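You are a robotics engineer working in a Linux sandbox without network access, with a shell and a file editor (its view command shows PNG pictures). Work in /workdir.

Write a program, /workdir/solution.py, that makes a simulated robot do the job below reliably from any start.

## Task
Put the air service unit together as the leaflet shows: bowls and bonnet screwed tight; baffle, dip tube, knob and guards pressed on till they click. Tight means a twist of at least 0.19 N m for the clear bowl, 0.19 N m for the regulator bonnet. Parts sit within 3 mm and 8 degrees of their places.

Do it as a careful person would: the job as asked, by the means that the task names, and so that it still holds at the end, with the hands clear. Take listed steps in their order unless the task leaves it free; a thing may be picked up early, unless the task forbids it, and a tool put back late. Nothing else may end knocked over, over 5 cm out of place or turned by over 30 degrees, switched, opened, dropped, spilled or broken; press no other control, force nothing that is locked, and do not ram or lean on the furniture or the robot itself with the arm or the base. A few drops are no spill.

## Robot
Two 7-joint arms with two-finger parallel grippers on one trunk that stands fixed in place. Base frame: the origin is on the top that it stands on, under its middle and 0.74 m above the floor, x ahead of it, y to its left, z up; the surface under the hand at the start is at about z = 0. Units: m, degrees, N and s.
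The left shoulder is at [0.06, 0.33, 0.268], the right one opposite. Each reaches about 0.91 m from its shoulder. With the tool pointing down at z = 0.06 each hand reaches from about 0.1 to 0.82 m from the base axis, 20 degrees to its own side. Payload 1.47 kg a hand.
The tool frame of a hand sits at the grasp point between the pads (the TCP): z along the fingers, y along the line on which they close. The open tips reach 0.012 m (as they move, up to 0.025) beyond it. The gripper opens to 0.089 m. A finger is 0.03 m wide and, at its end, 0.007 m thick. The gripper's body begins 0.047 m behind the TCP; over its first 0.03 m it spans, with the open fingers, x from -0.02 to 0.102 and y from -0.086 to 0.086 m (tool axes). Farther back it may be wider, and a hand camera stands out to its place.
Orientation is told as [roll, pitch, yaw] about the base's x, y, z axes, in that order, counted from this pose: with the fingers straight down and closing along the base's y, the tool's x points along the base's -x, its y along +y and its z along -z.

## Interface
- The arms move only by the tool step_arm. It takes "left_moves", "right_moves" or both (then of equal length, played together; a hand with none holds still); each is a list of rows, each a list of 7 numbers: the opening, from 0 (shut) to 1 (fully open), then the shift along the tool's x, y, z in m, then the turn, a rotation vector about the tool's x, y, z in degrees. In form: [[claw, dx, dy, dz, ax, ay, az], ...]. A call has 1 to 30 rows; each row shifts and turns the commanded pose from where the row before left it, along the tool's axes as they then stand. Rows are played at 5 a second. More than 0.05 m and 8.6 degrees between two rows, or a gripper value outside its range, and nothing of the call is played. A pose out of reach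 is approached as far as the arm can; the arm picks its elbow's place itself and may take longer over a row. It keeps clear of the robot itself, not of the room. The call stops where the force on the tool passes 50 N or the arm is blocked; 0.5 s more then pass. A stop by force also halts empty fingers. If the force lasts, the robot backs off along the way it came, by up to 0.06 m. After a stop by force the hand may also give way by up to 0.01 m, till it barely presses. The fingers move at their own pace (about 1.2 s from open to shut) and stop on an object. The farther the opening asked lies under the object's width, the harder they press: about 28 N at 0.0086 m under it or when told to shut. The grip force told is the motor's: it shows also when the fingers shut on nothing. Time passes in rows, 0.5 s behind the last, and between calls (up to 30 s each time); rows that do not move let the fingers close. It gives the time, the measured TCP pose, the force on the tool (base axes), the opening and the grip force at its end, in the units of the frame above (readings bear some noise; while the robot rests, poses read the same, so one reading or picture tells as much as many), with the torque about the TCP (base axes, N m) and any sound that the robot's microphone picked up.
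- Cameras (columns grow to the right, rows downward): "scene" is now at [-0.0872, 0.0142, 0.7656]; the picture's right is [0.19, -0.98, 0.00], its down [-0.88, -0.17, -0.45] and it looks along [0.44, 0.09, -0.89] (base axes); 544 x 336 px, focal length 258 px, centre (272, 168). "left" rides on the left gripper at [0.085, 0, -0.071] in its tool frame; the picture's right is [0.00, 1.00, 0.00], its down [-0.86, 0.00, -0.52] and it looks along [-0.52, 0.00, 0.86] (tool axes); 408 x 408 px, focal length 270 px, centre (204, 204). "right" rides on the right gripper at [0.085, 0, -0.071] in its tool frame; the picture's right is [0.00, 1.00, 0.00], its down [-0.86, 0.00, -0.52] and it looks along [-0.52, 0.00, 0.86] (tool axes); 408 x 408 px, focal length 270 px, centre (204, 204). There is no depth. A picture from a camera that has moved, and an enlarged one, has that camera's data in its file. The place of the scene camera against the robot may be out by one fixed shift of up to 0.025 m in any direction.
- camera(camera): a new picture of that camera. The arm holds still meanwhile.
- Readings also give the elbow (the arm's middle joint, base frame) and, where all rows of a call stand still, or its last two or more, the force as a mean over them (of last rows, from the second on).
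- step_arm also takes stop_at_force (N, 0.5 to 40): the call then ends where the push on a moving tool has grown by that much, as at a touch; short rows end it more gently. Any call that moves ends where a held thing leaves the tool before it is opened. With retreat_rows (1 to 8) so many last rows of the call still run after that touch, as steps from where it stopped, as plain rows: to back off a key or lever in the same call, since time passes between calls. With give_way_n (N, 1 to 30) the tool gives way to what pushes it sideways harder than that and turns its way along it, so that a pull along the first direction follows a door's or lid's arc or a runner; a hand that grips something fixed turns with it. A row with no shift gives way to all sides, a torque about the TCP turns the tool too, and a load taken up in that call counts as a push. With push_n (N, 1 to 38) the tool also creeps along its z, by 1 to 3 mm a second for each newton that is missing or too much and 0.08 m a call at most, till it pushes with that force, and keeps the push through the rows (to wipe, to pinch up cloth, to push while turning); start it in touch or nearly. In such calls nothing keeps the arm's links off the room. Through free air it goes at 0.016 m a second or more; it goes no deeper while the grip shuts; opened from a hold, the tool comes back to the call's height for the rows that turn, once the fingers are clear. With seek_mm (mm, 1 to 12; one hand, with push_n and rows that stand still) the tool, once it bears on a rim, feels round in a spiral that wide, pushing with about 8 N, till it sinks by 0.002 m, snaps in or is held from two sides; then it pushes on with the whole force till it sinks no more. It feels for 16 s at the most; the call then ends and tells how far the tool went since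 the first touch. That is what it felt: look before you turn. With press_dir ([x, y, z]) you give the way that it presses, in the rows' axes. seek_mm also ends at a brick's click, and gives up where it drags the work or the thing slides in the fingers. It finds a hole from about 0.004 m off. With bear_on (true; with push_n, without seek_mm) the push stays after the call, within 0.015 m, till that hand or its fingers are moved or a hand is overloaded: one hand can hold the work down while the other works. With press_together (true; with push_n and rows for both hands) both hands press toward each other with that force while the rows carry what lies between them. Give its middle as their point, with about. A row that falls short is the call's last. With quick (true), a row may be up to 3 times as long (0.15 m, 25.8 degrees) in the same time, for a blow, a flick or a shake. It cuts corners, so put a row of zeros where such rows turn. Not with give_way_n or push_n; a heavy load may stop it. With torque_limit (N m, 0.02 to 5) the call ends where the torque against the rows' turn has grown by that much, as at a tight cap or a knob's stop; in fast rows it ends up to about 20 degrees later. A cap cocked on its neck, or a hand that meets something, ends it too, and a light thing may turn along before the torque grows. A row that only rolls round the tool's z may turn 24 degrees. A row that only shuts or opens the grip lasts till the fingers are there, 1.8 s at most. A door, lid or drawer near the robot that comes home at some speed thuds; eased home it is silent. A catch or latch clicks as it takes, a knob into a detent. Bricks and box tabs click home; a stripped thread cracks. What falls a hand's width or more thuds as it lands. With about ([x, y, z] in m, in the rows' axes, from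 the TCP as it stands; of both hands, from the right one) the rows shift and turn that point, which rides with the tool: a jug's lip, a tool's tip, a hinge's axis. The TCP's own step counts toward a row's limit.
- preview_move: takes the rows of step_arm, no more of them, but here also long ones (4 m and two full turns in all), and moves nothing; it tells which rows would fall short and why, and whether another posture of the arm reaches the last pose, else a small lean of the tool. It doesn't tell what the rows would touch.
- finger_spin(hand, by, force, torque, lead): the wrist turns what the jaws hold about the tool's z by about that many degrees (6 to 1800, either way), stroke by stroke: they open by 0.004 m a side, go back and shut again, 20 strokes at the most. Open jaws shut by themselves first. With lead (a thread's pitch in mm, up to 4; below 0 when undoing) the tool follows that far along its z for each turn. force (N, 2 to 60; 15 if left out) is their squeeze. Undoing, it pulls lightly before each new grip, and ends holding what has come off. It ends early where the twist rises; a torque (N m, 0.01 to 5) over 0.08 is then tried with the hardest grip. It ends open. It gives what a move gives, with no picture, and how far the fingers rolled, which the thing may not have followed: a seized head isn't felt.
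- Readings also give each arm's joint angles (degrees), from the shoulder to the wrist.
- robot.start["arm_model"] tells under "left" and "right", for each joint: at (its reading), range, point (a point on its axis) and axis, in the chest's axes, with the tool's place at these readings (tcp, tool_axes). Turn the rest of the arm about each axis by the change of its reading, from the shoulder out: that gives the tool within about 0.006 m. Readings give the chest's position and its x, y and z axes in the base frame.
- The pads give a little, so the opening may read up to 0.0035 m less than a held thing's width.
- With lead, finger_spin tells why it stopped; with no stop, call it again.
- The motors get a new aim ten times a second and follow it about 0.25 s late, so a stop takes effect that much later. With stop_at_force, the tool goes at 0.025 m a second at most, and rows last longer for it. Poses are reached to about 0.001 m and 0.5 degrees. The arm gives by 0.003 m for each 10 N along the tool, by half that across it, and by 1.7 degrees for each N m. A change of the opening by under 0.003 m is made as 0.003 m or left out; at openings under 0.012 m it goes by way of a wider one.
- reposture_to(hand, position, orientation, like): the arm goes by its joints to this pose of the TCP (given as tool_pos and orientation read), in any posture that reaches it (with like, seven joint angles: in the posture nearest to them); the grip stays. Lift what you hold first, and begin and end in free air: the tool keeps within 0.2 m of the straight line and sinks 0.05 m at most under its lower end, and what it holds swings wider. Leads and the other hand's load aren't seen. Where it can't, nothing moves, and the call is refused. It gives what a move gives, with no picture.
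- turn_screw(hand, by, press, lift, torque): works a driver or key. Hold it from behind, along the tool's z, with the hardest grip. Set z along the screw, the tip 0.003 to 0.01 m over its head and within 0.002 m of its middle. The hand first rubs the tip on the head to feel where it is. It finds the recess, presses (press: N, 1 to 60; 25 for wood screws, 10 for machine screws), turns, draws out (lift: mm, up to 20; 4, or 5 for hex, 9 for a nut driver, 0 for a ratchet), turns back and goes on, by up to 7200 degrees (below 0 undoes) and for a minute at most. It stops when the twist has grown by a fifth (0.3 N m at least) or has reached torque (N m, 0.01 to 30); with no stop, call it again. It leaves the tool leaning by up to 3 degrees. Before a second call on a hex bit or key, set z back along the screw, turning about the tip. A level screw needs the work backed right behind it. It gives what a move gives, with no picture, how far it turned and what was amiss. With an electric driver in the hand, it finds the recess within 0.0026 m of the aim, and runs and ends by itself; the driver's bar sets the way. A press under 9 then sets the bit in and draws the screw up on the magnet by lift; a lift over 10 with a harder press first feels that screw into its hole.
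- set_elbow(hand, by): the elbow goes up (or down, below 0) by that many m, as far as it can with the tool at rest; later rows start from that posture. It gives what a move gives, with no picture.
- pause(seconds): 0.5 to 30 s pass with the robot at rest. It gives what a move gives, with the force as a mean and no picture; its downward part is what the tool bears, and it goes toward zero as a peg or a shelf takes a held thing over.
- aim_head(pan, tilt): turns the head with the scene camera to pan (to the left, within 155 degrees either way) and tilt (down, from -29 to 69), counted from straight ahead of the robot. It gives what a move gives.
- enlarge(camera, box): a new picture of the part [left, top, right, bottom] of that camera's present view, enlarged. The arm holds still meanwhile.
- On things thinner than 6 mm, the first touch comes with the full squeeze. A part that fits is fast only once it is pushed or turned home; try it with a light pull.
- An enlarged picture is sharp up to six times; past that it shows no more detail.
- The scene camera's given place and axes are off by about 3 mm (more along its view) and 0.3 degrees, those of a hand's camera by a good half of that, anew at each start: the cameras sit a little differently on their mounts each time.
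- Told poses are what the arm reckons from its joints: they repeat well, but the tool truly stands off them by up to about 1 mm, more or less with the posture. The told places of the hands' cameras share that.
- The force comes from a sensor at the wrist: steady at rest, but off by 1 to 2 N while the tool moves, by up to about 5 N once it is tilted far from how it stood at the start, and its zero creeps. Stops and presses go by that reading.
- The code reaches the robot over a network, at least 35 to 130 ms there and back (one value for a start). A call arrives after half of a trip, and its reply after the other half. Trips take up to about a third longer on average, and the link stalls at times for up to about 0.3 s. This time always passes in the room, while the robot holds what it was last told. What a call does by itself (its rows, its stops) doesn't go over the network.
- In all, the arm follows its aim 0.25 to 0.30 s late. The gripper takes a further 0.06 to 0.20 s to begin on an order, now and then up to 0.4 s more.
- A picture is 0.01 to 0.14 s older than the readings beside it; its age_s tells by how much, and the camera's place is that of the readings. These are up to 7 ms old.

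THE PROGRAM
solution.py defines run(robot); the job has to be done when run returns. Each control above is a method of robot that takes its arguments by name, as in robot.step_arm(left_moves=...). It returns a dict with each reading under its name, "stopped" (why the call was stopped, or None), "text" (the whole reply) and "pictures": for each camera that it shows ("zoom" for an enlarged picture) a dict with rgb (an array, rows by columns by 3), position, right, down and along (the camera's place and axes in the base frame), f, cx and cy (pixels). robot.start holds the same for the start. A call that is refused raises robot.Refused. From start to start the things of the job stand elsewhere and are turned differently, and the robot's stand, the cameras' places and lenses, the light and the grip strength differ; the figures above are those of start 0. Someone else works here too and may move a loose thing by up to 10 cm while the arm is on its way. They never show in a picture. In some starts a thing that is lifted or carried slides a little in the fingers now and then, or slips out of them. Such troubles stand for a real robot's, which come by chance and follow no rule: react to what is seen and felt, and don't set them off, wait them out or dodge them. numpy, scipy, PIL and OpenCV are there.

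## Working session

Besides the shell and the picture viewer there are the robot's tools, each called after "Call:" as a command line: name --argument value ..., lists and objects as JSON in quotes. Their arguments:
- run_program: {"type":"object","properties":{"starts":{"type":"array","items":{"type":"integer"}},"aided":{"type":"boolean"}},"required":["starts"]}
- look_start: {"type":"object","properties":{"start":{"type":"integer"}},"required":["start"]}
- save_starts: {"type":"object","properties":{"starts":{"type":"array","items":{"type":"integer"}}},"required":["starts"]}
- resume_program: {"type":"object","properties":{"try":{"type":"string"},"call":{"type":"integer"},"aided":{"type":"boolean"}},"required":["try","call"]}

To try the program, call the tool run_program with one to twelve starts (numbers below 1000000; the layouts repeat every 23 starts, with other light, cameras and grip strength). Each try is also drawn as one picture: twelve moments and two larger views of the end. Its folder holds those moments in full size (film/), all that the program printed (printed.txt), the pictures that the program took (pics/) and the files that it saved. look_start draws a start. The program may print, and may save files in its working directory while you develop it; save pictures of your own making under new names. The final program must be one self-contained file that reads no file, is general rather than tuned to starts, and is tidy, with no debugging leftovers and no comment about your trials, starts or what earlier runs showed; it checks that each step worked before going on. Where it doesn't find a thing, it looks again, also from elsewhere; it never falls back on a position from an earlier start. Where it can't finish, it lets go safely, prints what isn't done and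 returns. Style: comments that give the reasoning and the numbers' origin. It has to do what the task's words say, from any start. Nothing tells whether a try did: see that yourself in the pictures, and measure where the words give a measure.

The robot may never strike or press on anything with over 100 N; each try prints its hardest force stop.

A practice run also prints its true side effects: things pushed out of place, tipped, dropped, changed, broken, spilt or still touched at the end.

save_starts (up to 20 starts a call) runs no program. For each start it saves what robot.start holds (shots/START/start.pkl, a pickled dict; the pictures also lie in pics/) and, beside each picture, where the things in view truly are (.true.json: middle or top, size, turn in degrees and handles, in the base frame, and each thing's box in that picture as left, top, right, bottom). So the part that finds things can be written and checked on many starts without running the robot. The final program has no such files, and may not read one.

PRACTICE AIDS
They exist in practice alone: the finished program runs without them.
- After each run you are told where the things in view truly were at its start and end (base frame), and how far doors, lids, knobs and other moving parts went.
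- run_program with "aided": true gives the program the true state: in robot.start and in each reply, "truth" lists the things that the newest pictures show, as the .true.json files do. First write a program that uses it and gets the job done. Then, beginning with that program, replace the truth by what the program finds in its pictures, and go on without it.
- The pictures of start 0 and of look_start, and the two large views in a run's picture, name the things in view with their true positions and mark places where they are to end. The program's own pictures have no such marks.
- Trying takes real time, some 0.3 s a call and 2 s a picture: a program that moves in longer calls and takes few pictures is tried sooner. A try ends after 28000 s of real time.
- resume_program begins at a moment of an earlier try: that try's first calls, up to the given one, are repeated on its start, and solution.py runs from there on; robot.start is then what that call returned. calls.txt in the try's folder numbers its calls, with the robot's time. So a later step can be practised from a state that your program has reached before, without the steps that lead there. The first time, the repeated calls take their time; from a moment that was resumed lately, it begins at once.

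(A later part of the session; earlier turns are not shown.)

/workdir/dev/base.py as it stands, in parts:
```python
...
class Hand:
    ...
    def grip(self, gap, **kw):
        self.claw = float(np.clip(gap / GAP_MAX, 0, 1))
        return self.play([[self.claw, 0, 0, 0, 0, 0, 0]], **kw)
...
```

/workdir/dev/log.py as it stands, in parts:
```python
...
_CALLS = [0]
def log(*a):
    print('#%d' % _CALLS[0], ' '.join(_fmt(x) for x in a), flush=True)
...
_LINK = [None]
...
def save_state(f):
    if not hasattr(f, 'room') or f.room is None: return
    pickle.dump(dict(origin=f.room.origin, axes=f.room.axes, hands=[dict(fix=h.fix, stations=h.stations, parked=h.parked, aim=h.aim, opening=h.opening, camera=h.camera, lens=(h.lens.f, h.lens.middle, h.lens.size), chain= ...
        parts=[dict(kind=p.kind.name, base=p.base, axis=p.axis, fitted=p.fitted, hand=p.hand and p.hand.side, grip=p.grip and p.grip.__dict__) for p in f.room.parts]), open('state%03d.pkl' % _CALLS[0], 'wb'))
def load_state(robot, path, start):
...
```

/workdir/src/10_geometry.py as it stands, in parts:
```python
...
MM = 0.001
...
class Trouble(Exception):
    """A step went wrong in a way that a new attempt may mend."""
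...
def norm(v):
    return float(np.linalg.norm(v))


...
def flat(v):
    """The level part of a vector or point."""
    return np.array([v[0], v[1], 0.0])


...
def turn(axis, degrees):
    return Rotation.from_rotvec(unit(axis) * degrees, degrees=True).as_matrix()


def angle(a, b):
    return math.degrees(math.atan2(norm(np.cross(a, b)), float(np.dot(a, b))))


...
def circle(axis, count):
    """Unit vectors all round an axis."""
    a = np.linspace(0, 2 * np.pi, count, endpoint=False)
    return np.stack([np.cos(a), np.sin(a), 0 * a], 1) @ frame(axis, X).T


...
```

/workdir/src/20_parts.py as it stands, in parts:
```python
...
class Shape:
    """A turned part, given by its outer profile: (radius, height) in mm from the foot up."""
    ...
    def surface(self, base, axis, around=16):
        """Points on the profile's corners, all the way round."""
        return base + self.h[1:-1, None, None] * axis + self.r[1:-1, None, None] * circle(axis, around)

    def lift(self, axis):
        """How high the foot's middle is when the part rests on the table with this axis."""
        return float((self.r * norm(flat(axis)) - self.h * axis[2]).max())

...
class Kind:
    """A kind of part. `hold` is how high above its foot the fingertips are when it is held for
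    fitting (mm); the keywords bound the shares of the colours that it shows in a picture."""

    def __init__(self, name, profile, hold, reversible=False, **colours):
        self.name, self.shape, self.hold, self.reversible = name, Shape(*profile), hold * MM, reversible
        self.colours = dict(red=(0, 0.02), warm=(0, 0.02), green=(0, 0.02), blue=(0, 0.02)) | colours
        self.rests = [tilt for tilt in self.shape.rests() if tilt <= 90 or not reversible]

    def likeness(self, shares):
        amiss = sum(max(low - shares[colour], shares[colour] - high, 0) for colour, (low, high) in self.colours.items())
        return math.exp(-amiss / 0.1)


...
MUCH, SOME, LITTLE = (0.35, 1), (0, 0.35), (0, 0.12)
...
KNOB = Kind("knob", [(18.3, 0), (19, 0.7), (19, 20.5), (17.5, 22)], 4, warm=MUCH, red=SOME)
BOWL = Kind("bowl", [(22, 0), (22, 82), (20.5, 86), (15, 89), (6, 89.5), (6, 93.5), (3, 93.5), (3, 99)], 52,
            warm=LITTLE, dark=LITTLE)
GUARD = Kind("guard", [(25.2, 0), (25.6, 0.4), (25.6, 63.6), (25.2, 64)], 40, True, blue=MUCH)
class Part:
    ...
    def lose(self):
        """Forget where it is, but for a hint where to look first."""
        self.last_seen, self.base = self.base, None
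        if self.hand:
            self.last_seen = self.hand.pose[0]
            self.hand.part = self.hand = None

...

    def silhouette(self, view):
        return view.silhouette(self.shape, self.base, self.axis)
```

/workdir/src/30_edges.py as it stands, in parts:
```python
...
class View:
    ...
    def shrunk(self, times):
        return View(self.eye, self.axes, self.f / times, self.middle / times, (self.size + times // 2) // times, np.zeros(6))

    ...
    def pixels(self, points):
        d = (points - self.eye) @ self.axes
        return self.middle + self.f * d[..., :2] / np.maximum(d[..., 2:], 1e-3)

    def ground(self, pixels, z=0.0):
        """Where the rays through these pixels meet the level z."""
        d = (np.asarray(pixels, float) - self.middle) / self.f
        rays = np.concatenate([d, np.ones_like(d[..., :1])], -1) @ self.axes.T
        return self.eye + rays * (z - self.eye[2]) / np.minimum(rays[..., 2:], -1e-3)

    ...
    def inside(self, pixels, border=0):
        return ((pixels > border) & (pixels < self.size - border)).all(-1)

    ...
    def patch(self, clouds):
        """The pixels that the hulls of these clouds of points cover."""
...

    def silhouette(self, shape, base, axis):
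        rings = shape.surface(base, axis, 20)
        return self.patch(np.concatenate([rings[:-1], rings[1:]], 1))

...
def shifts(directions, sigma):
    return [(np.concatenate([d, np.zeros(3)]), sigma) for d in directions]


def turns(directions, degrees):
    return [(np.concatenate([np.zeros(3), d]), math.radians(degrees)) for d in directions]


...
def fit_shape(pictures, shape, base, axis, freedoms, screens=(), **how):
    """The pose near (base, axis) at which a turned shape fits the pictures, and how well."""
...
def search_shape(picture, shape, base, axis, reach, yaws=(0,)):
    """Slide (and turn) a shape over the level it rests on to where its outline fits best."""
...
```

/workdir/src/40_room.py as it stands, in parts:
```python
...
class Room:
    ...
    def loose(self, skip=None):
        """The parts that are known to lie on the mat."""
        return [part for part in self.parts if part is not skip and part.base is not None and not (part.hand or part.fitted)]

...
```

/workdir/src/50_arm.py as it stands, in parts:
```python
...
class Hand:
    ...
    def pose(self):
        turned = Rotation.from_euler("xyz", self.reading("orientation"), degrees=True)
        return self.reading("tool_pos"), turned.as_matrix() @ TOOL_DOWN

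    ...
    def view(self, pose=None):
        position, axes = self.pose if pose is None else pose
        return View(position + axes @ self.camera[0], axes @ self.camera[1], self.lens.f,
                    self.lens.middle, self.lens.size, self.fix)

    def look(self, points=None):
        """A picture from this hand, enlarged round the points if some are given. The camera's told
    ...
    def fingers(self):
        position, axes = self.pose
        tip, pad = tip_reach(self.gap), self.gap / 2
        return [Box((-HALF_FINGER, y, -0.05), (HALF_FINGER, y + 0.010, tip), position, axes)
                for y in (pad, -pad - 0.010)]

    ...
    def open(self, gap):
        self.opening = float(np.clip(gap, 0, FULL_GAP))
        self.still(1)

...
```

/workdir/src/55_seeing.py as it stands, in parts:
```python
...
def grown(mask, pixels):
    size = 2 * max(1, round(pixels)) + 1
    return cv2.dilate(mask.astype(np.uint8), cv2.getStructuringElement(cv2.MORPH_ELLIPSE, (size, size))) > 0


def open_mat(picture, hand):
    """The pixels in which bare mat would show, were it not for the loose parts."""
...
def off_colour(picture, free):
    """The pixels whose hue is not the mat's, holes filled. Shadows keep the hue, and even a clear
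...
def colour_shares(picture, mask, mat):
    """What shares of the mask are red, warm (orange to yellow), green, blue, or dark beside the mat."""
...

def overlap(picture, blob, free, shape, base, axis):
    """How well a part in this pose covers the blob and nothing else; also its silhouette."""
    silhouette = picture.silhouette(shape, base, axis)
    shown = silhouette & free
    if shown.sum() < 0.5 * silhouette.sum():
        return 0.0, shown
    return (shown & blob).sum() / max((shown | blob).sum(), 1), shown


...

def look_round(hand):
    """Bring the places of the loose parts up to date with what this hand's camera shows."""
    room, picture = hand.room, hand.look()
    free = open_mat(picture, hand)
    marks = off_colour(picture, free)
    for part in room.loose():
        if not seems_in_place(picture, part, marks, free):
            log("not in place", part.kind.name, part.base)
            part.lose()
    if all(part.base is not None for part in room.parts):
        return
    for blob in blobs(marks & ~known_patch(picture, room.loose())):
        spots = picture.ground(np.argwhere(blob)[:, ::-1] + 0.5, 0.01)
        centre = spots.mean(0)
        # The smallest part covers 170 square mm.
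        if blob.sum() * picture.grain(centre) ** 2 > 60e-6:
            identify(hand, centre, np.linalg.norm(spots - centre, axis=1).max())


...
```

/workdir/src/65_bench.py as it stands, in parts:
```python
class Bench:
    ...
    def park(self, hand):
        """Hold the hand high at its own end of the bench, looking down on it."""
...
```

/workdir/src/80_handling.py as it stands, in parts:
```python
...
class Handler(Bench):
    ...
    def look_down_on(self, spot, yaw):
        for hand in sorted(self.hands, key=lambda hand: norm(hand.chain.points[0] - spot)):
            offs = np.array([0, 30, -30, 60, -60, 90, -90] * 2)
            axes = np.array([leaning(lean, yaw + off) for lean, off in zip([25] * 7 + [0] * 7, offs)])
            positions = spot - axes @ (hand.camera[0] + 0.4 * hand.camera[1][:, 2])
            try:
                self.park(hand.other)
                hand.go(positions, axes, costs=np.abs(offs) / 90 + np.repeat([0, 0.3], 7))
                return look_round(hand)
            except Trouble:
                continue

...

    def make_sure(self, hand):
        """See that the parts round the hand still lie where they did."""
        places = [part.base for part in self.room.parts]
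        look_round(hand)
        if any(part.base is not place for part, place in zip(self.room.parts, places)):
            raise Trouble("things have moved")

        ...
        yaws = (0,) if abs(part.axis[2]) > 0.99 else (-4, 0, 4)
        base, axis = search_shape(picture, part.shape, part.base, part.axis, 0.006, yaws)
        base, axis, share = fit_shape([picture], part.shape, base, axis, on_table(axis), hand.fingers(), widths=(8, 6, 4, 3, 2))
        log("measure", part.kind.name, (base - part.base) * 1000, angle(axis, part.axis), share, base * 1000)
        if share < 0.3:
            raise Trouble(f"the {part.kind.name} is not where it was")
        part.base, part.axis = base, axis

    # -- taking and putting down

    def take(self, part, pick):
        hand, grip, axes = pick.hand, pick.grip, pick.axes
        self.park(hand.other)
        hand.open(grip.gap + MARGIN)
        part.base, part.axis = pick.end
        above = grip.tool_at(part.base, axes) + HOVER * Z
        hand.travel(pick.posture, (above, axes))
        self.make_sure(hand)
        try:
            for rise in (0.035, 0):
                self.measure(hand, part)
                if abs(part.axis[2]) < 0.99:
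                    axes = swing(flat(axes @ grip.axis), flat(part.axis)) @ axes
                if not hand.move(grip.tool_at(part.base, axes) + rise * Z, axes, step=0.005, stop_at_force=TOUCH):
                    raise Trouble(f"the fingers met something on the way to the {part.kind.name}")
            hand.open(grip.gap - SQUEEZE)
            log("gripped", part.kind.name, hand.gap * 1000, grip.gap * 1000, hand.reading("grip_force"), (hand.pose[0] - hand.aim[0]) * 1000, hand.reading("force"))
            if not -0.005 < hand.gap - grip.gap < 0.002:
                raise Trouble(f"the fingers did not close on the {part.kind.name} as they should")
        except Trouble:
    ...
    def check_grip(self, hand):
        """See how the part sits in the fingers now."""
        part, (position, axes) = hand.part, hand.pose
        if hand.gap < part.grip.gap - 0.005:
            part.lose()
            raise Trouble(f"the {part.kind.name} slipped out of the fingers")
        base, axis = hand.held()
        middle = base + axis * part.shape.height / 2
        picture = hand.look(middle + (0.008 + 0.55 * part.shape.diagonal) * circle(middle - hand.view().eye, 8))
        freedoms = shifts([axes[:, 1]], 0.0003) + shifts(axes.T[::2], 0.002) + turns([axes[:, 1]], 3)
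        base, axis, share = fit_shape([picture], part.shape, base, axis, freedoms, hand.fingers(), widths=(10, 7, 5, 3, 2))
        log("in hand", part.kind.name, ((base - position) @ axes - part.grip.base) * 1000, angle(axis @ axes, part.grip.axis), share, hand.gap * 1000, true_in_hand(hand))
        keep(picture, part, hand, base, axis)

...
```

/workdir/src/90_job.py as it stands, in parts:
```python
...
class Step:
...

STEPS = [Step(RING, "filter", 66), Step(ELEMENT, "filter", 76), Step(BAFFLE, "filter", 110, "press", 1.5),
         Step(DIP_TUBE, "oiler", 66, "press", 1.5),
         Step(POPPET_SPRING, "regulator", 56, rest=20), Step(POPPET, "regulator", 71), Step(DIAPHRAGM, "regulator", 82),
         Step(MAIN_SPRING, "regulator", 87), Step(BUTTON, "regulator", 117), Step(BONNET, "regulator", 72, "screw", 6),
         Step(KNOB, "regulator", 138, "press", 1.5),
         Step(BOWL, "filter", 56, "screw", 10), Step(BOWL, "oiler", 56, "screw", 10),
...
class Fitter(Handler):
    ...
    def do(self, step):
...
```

View /workdir/pics/a.png

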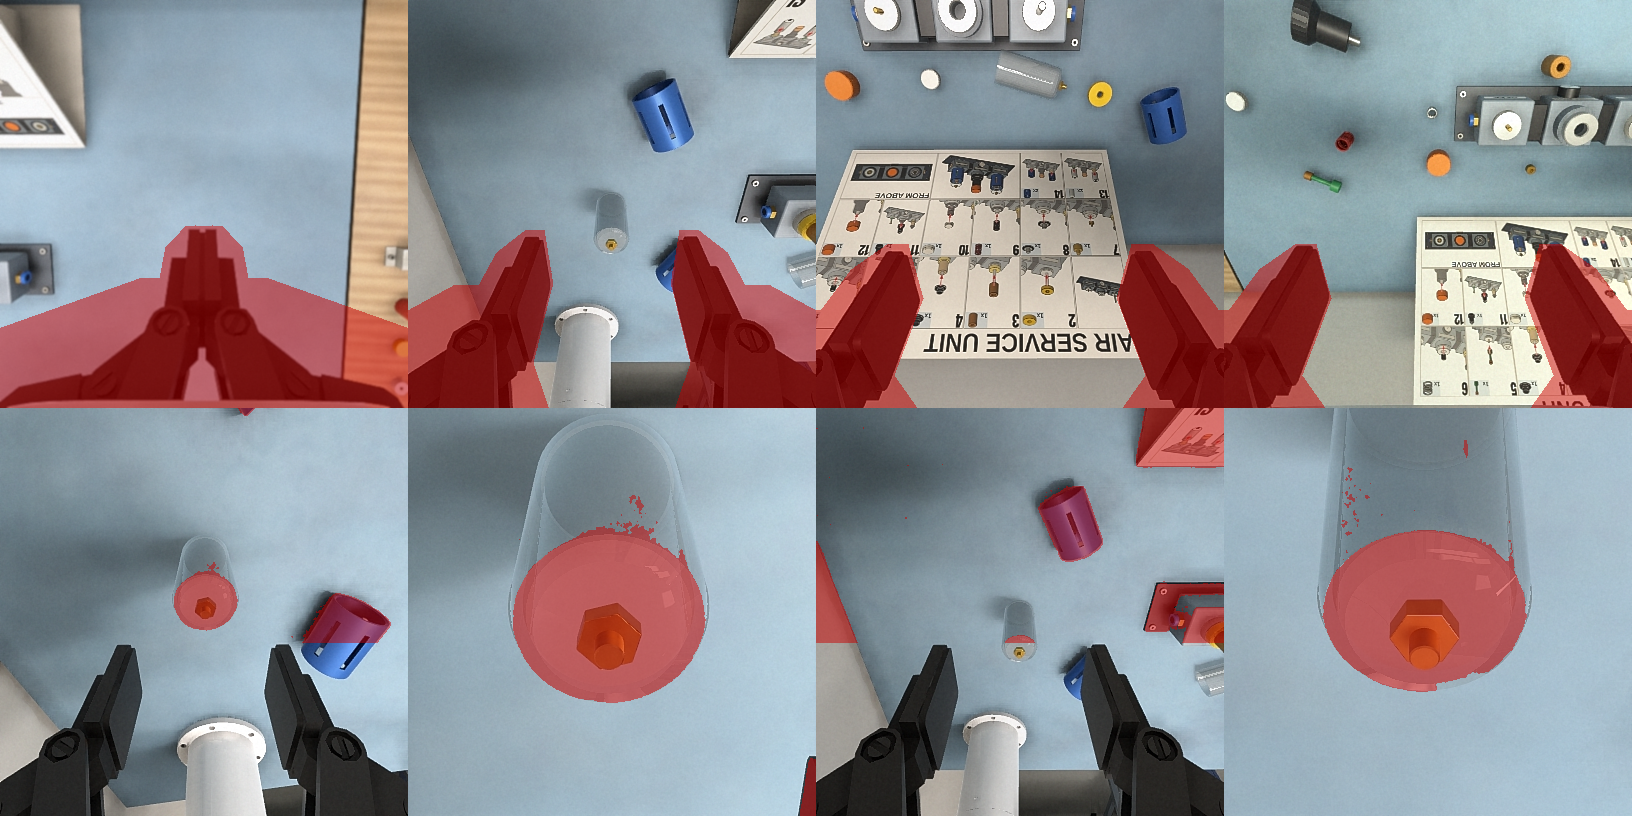

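```bash
cd /workdir
python3 - <<'E'
p='src/20_parts.py'; s=open(p).read()
s=s.replace('''    fitting (mm); the keywords bound the shares of the colours that it shows in a picture."""

    def __init__(self, name, profile, hold, reversible=False, **colours):
        self.name, self.shape, self.hold, self.reversible = name, Shape(*profile), hold * MM, reversible
''','''    fitting, and up to the height `clear` it hardly shows against the mat while it stands (both in
    mm). The keywords bound the shares of the colours that it shows in a picture."""

    def __init__(self, name, profile, hold, reversible=False, clear=0, **colours):
        self.name, self.shape, self.reversible = name, Shape(*profile), reversible
        self.hold, self.clear = hold * MM, clear * MM
''')
s=s.replace('''(3, 99)], 52,
            warm=LITTLE, dark=LITTLE)''','''(3, 99)], 52,
            clear=80, warm=(0, 0.2), dark=LITTLE)''')
s=s.replace('''    def silhouette(self, view):
        return view.silhouette(self.shape, self.base, self.axis)
''','''    def silhouette(self, view, above=0.0):
        return view.silhouette(self.shape, self.base, self.axis, above)
''')
open(p,'w').write(s)
p='src/30_edges.py'; s=open(p).read()
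s=s.replace('''    def silhouette(self, shape, base, axis):
        rings = shape.surface(base, axis, 20)
''','''    def silhouette(self, shape, base, axis, above=0.0):
        rings = shape.surface(base, axis, 20)[shape.h[1:-1] >= above]
''')
open(p,'w').write(s)

p='src/55_seeing.py'; s=open(p).read()
a=s.index("def overlap(")
s=s[:a]+'''def overlap(picture, blob, free, shape, base, axis, above):
    """How well a part in this pose covers the blob and nothing else; also its silhouette."""
    silhouette = picture.silhouette(shape, base, axis, above)
    shown = silhouette & free
    if shown.sum() < 0.5 * silhouette.sum():
        return 0.0, shown
    return (shown & blob).sum() / max((shown | blob).sum(), 1), shown


def best_pose(picture, blob, free, shape, tilt, above):
    """The pose at this tilt in which the shape covers the blob best: overlap, base, axis."""
    small = picture.shrunk(3)
    blob, free = blob[1::3, 1::3], free[1::3, 1::3]
    middle, along = np.argwhere(blob).mean(0)[::-1] + 0.5, (above + shape.height) / 2
    poses = []
    for yaw in range(0, 360, 15) if tilt % 180 else [0]:
        axis = turn(Z, yaw) @ turn(Y, tilt) @ Z
        level = shape.lift(axis) + axis[2] * along
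        base = small.ground(middle, level) - axis * along
        for _ in range(2):
            _, shown = overlap(small, blob, free, shape, base, axis, above)
            if shown.any():
                base = base + small.ground(middle, level) - small.ground(np.argwhere(shown).mean(0)[::-1] + 0.5, level)
        poses.append((overlap(small, blob, free, shape, base, axis, above)[0], base, axis))
    return max(poses, key=lambda pose: pose[0])


def on_table(axis):
    """The ways in which a resting part's pose can be out."""
    return shifts([X, Y], 0.004) + (turns([Z], 6) if abs(axis[2]) < 0.99 else [])


def recognise(picture, blob, free, mat, kinds, screens):
    """The kind and resting pose that explain a blob best: (merit, kind, base, axis). An outline
    often fits more than one pose, so those that parts are put out in get a lead."""
    shares = colour_shares(picture, blob, mat)
    poses = [(*best_pose(picture, blob, free, kind.shape, tilt, above), kind, tilt, above)
             for kind in kinds if kind.likeness(shares) > 0.2 for tilt in kind.rests
             for above in {0, 0 if tilt else kind.clear}]
    merits = [(0, None, None, None)]
    for cover, base, axis, kind, tilt, above in sorted(poses, key=lambda pose: -pose[0])[:6]:
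        if cover > 0.5:
            base, axis, share = fit_shape([picture], kind.shape, base, axis, on_table(axis), screens, widths=(10, 7, 5, 3, 2))
            cover = overlap(picture, blob, free, kind.shape, base, axis, above)[0]
            usual = tilt == 0 or kind.shape.height > 0.05
            merits.append(((2 * cover + share + kind.likeness(shares)) / 4 - (0 if usual else 0.06), kind, base, axis))
    return max(merits, key=lambda merit: merit[0])


def close_up(hand, middle, radius):
    return hand.look(middle + radius * circle(middle - hand.view().eye, 8))


def measure(hand, part):
    """A resting part's pose by an enlarged picture, or None if its outline isn't within 6 mm."""
    picture = close_up(hand, part.middle(), 0.012 + 0.55 * part.shape.diagonal)
    yaws = (0,) if abs(part.axis[2]) > 0.99 else (-4, 0, 4)
    base, axis = search_shape(picture, part.shape, part.base, part.axis, 0.006, yaws)
    base, axis, share = fit_shape([picture], part.shape, base, axis, on_table(axis), hand.fingers(), widths=(8, 6, 4, 3, 2))
    log("measure", part.kind.name, (base - part.base) * 1000, angle(axis, part.axis), share, base * 1000)
    return (base, axis) if share > 0.4 else None


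def in_view(picture, part, free):
    """Whether most of the part shows, and not at so flat an angle that it merges with others."""
    silhouette = part.silhouette(picture)
    return (picture.inside(picture.pixels(part.shape.surface(part.base, part.axis))).all()
            and (silhouette & free).sum() > 0.6 * silhouette.sum() and angle(picture.eye - part.middle(), Z) < 55)


def seems_in_place(picture, part, marks, free):
    """Whether the part's outline is filled and has mat round it."""
    grain, silhouette = picture.grain(part.middle()), part.silhouette(picture)
    shown = part.silhouette(picture, part.kind.clear if part.axis[2] > 0.99 else 0) & free
    slack = 0.003 / grain + 1
    halo = grown(silhouette, slack + 0.004 / grain) & ~grown(silhouette, slack) & free
    return marks[shown].sum() >= 0.6 * shown.sum() and marks[halo].sum() <= 0.35 * halo.sum()


def blobs(mask):
    count, labels = cv2.connectedComponents(mask.astype(np.uint8))
    return [labels == k for k in range(1, count)]


def known_patch(picture, parts):
    mask = np.zeros(picture.size[::-1], bool)
    for part in parts:
        mask |= grown(part.silhouette(picture), 0.003 / picture.grain(part.middle()) + 1)
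    return mask


def look_round(hand):
    """Bring the places of the loose parts up to date with what this hand's camera shows, and tell
    whether any has changed."""
    room, picture = hand.room, hand.look()
    free = open_mat(picture, hand)
    marks = off_colour(picture, free)
    places, seen = [part.base for part in room.parts], [part for part in room.loose() if in_view(picture, part, free)]
    for part in seen:
        if not seems_in_place(picture, part, marks, free) and measure(hand, part) is None:
            log("not in place", part.kind.name, part.base)
            part.lose()
    for blob in blobs(marks & ~known_patch(picture, room.loose())):
        spots = picture.ground(np.argwhere(blob)[:, ::-1] + 0.5, 0.01)
        centre = spots.mean(0)
        radius = np.linalg.norm(spots - centre, axis=1).max()
        # It may be a part that is missing or, near the hand, one that was moved here from out of sight.
        candidates = [part for part in room.parts if part.base is None]
        if norm(flat(centre - hand.pose[0])) < 0.12:
            candidates += [part for part in room.loose() if part not in seen and norm(part.middle() - centre) < 0.14]
        # The smallest part covers 170 square mm.
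        if candidates and blob.sum() * picture.grain(centre) ** 2 > 60e-6 and radius < 0.1:
            identify(hand, centre, radius, candidates)
    return any(part.base is not place for part, place in zip(room.parts, places))


def identify(hand, centre, radius, candidates):
    """Take a closer look at a blob, and make it the first of the candidates that it fits."""
    picture = close_up(hand, centre, 0.012 + 1.4 * radius)
    free = open_mat(picture, hand)
    marks = off_colour(picture, free)
    mat = free & ~marks
    free &= ~known_patch(picture, hand.room.loose())
    near = picture.patch([centre + radius * circle(Z, 12)])
    blob = max(blobs(marks & free), key=lambda blob: (blob & near).sum(), default=None)
    if blob is not None and blob.sum() > 200 and mat.any():
        kinds = list(dict.fromkeys(part.kind for part in hand.room.parts))
        merit, kind, base, axis = recognise(picture, blob, free, mat, kinds, hand.fingers())
        part = next((part for part in candidates if part.kind is kind), None)
        log("identify", centre, radius, merit, kind and kind.name, base, axis, part is not None)
        keep_blob(picture, blob, free, mat, hand)
        if merit > 0.72 and part:
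            part.base, part.axis = base, axis


'''
open(p,'w').write(s)

p='src/80_handling.py'; s=open(p).read()
a=s.index("    def make_sure("); b=s.index("    # -- taking and putting down")
s=s[:a]+s[b:]
s=s.replace('''        self.make_sure(hand)
''','''        if look_round(hand):
            raise Trouble("things have moved")
''')
s=s.replace('''                self.measure(hand, part)
''','''                pose = measure(hand, part)
                if pose is None:
                    raise Trouble(f"the {part.kind.name} is not where it was")
                part.base, part.axis = pose
''')
s=s.replace('''        picture = hand.look(middle + (0.008 + 0.55 * part.shape.diagonal) * circle(middle - hand.view().eye, 8))
''','''        picture = close_up(hand, middle, 0.008 + 0.55 * part.shape.diagonal)
''')
s=s.replace('''                return look_round(hand)
''','''                look_round(hand)
                return
''')
open(p,'w').write(s)
p='src/90_job.py'; s=open(p).read()
s=s.replace('Step(KNOB, "regulator", 138, "press", 1.5)','Step(KNOB, "regulator", 134, "press", 2)').replace('110, "press", 1.5','110, "press", 2')
open(p,'w').write(s)
E
cat >> dev/log.py <<'E'
def keep_blob(picture, blob, free, mat, hand):
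    pickle.dump(dict(told=dict(position=picture.eye, right=picture.axes[:, 0], down=picture.axes[:, 1], along=picture.axes[:, 2], f=picture.f, cx=picture.middle[0], cy=picture.middle[1], rgb=picture.rgb),
        blob=np.packbits(blob), free=np.packbits(free), mat=np.packbits(mat), boxes=[s.__dict__ for s in hand.fingers()], truth=_LINK[0].reply.get('truth')), open('b%03d.pkl' % _CALLS[0], 'wb'))
def steps(f, which):
    for s in which:
        save_state(f)
        for k in range(4):
            try:
                f.do(s); break
            except Trouble as t:
                log('TROUBLE',t)
                for h in f.hands:
                    if h.part and h.gap<h.part.grip.gap-0.005: h.part.lose()
                if any(h.part for h in f.hands): return save_state(f)
        else: return
    for h in f.hands: f.park(h)
E
ls runs/022_start1/state*; cat > dev/e13.py <<'E'
def run(robot):
    f=load_state(robot,'022_start1/state411',1)
    [p for p in f.room.parts if p.kind is KNOB][0].base[2]=0.134
    steps(f,STEPS[11:])
E
./build.sh dev/log.py dev/e13.py
```

```text
runs/022_start1/state383.pkl
runs/022_start1/state400.pkl
runs/022_start1/state411.pkl
1800 solution.py
```

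Call:
resume_program --try "022_start1" --call 411 --aided true

```text
start 1: the program ran to its end; ended at 1181 s after 232 calls; force stops 0; side effects: none; picture: runs/023_start1/film.png
truly, at the start (base frame, m): swirl ring middle [0.444, 0.126, 0.005], turned 136.0 degrees; filter element middle [0.231, 0.245, 0.017], turned -8.0 degrees; poppet spring middle [0.49, -0.34, 0.008], turned -66.0 degrees; brass poppet middle [0.368, -0.414, 0.009], turned 42.0 degrees; regulator diaphragm middle [0.261, 0.074, 0.01], turned 53.0 degrees; main spring middle [0.11, -0.014, 0.018], turned -66.0 degrees; spring button middle [0.423, -0.122, 0.006], turned -125.0 degrees; filter baffle middle [0.386, 0.337, 0.009], turned 111.0 degrees; clear bowl middle [0.419, 0.024, 0.022], turned 75.0 degrees; bowl guard middle [0.472, 0.22, 0.026], turned -63.0 degrees; clear bowl middle [0.234, -0.068, 0.022], turned -67.0 degrees; bowl guard middle [0.237, 0.17, 0.026], turned -128.0 degrees; regulator knob middle [0.431, -0.25, 0.011], turned -159.0 degrees; dip tube middle [0.427, -0.344, 0.009], turned -119.0 degrees; leaflet middle [0.627, -0.06, 0.133], turned -90.0 degrees
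truly, at the end (base frame, m): swirl ring middle [0.348, 0.028, 0.071], turned 136.0 degrees; filter element middle [0.348, 0.028, 0.093], turned -53.0 degrees; filter baffle middle [0.348, 0.028, 0.119], turned 111.0 degrees; clear bowl middle [0.348, 0.028, 0.106], turned -153.0 degrees; bowl guard middle [0.348, 0.028, 0.088], turned 176.0 degrees; clear bowl middle [0.348, -0.148, 0.106], turned -44.0 degrees; bowl guard middle [0.348, -0.148, 0.089], turned 136.0 degrees; regulator bonnet middle [0.348, -0.06, 0.11], turned 165.0 degrees; regulator knob middle [0.348, -0.06, 0.145], turned -159.0 degrees; dip tube middle [0.348, -0.148, 0.096], turned 139.0 degrees
13.1] gap 0.0499  ['heard: snap']
#593 gpress 18 [0.25, -0.0, -7.07] [-2.1, 1.9, 13.1]
#594    TRUE bowl guard [348.0, 28.0, 88.0] [56.0, 120.0] 180 176.0000
#597    TRUE bowl guard [348.0, 28.0, 88.0] [56.0, 120.0] 180 176.0000
#597 plan guard left 1.5356 -15 75 [-50.48, 0.0, 25.57] 51.2000 [39.78, -20.32, 0.0, 153.14, 2.21, 62.08, 6.28]
#602 measure guard [0.3526, 0.7112, 0.0] 0.0415 0.9588 [209.8, 187.54, 25.6]
#604 measure guard [0.0169, -0.1916, 0.0] 0.1009 0.9911 [209.82, 187.34, 25.6]
#606 gripped guard 51.3000 51.2000 23.1 [0.3532, 0.7192, 0.3671] [0.1, 0.9, -0.2]
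#607 in hand guard [-0.3583, 0.1527, -0.3693] 0.2471 0.9734 51.3000 TRUE [0.1, 1.0, -0.4] tilt 90/90
#608    ~ step_arm 1128.8000 [0.2565, 0.1583, 0.1205] F [-0.1, 0.7, -1.2] gap 0.0416 row 6 (left hand): the held thing left the tool; the commanded pose is now the measured one []
#608 TROUBLE the guard slipped out of the fingers
#611 identify [0.2307, 0.161, 0.01] 0.0398 0.7870 guard [0.2377, 0.159, -0.0] [0.0, 0.0, 1.0] True
#611 plan guard right 0.1445 0 None [0.0, 0.0, 63.14] 51.2000 [70.0, 14.04, 0.0, 112.15, -0.0, 53.81, -65.0]
#617 measure guard [0.3003, 0.4779, 0.0] 0.0000 0.9794 [237.99, 159.43, -0.0]
#619 measure guard [-0.1496, -0.07, 0.0] 0.0000 0.9594 [237.84, 159.36, -0.0]
#621 gripped guard 51.3000 51.2000 21.7 [-0.0417, -0.1647, -0.4351] [0.3, 0.2, 1.1]
#622 in hand guard [0.0766, -0.028, 0.3191] 1.1354 0.9348 51.3000 TRUE [-0.4, 0.0, 0.0] tilt 180/0
#624 in hand guard [-0.0188, -0.018, 0.2639] 0.7722 0.9212 51.3000 TRUE [-0.5, 0.2, 0.3] tilt 180/0
#627 in hand guard [-0.0355, -0.0534, 0.3743] 1.0291 0.9212 51.3000 TRUE [0.3, -0.3, 0.4] tilt 180/0
#630    ~ step_arm 1165.7000 [0.3484, -0.1485, 0.1204] F [-0.1, 0.0, 1.2] gap 0.0513 row 26 (right hand): FORCE []
#630 lowered guard [0.34, 0.33, 1.94] [-0.1, 0.0, 1.2] [-0.02, 0.0, -0.01]
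#631    TRUE bowl guard [348.0, -148.0, 89.0] [57.0, 122.0] 180 135.0000
#632 gpress 10 [0.44, 0.63, 1.74] [-1.4, -0.7, 8.9]
#633    TRUE bowl guard [349.0, -148.0, 89.0] [57.0, 121.0] 180 135.0000
#634 gpress 14 [0.64, 0.73, 1.44] [-2.2, -0.3, 12.3]
#635    TRUE bowl guard [349.0, -148.0, 89.0] [57.0, 121.0] 180 135.0000
#636 gpress 18 [0.74, 0.73, -4.56] [-1.8, -1.8, 14.6]
#637    TRUE bowl guard [349.0, -148.0, 89.0] [57.0, 121.0] 180 135.0000
#638 gpress 22 [0.64, 0.73, -10.16] [-1.8, -0.6, 21.3]
#639    TRUE bowl guard [349.0, -148.0, 89.0] [57.0, 121.0] 180 136.0000
#642    TRUE bowl guard [348.0, -148.0, 89.0] [57.0, 121.0] 180 136.0000
```

```bash
cd /workdir && ls && wc -l src/*.py dev/*.py && ls runs | tail -30
```

```text
__pycache__
build.sh
dev
pics
runs
shots
solution.py
src
start0
   120 src/10_geometry.py
   141 src/20_parts.py
   190 src/30_edges.py
    86 src/40_room.py
   422 src/50_arm.py
   182 src/55_seeing.py
    74 src/60_setup.py
    67 src/65_bench.py
   184 src/70_plan.py
   147 src/80_handling.py
    96 src/90_job.py
    75 dev/base.py
    38 dev/e1.py
    14 dev/e10.py
    11 dev/e11.py
    15 dev/e12.py
     4 dev/e13.py
    39 dev/e2.py
    29 dev/e3.py
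    30 dev/e4.py
    20 dev/e5.py
    24 dev/e6.py
    14 dev/e7.py
    17 dev/e8.py
    31 dev/e9.py
    65 dev/kin0.py
    87 dev/log.py
    13 dev/mont.py
    18 dev/ortho.py
    41 dev/ov.py
    27 dev/rect.py
    20 dev/t_plan.py
    19 dev/t_rec.py
    28 dev/tri.py
    52 dev/util.py
  2440 total
009_start10
009_start11
009_start16
009_start2
009_start3
009_start4
009_start5
009_start6
009_start7
009_start8
009_start9
010_start1
010_start11
010_start16
010_start2
010_start3
010_start7
011_start1
012_start1
013_start1
014_start1
015_start1
016_start1
017_start1
018_start1
019_start1
020_start1
021_start1
022_start1
023_start1
```

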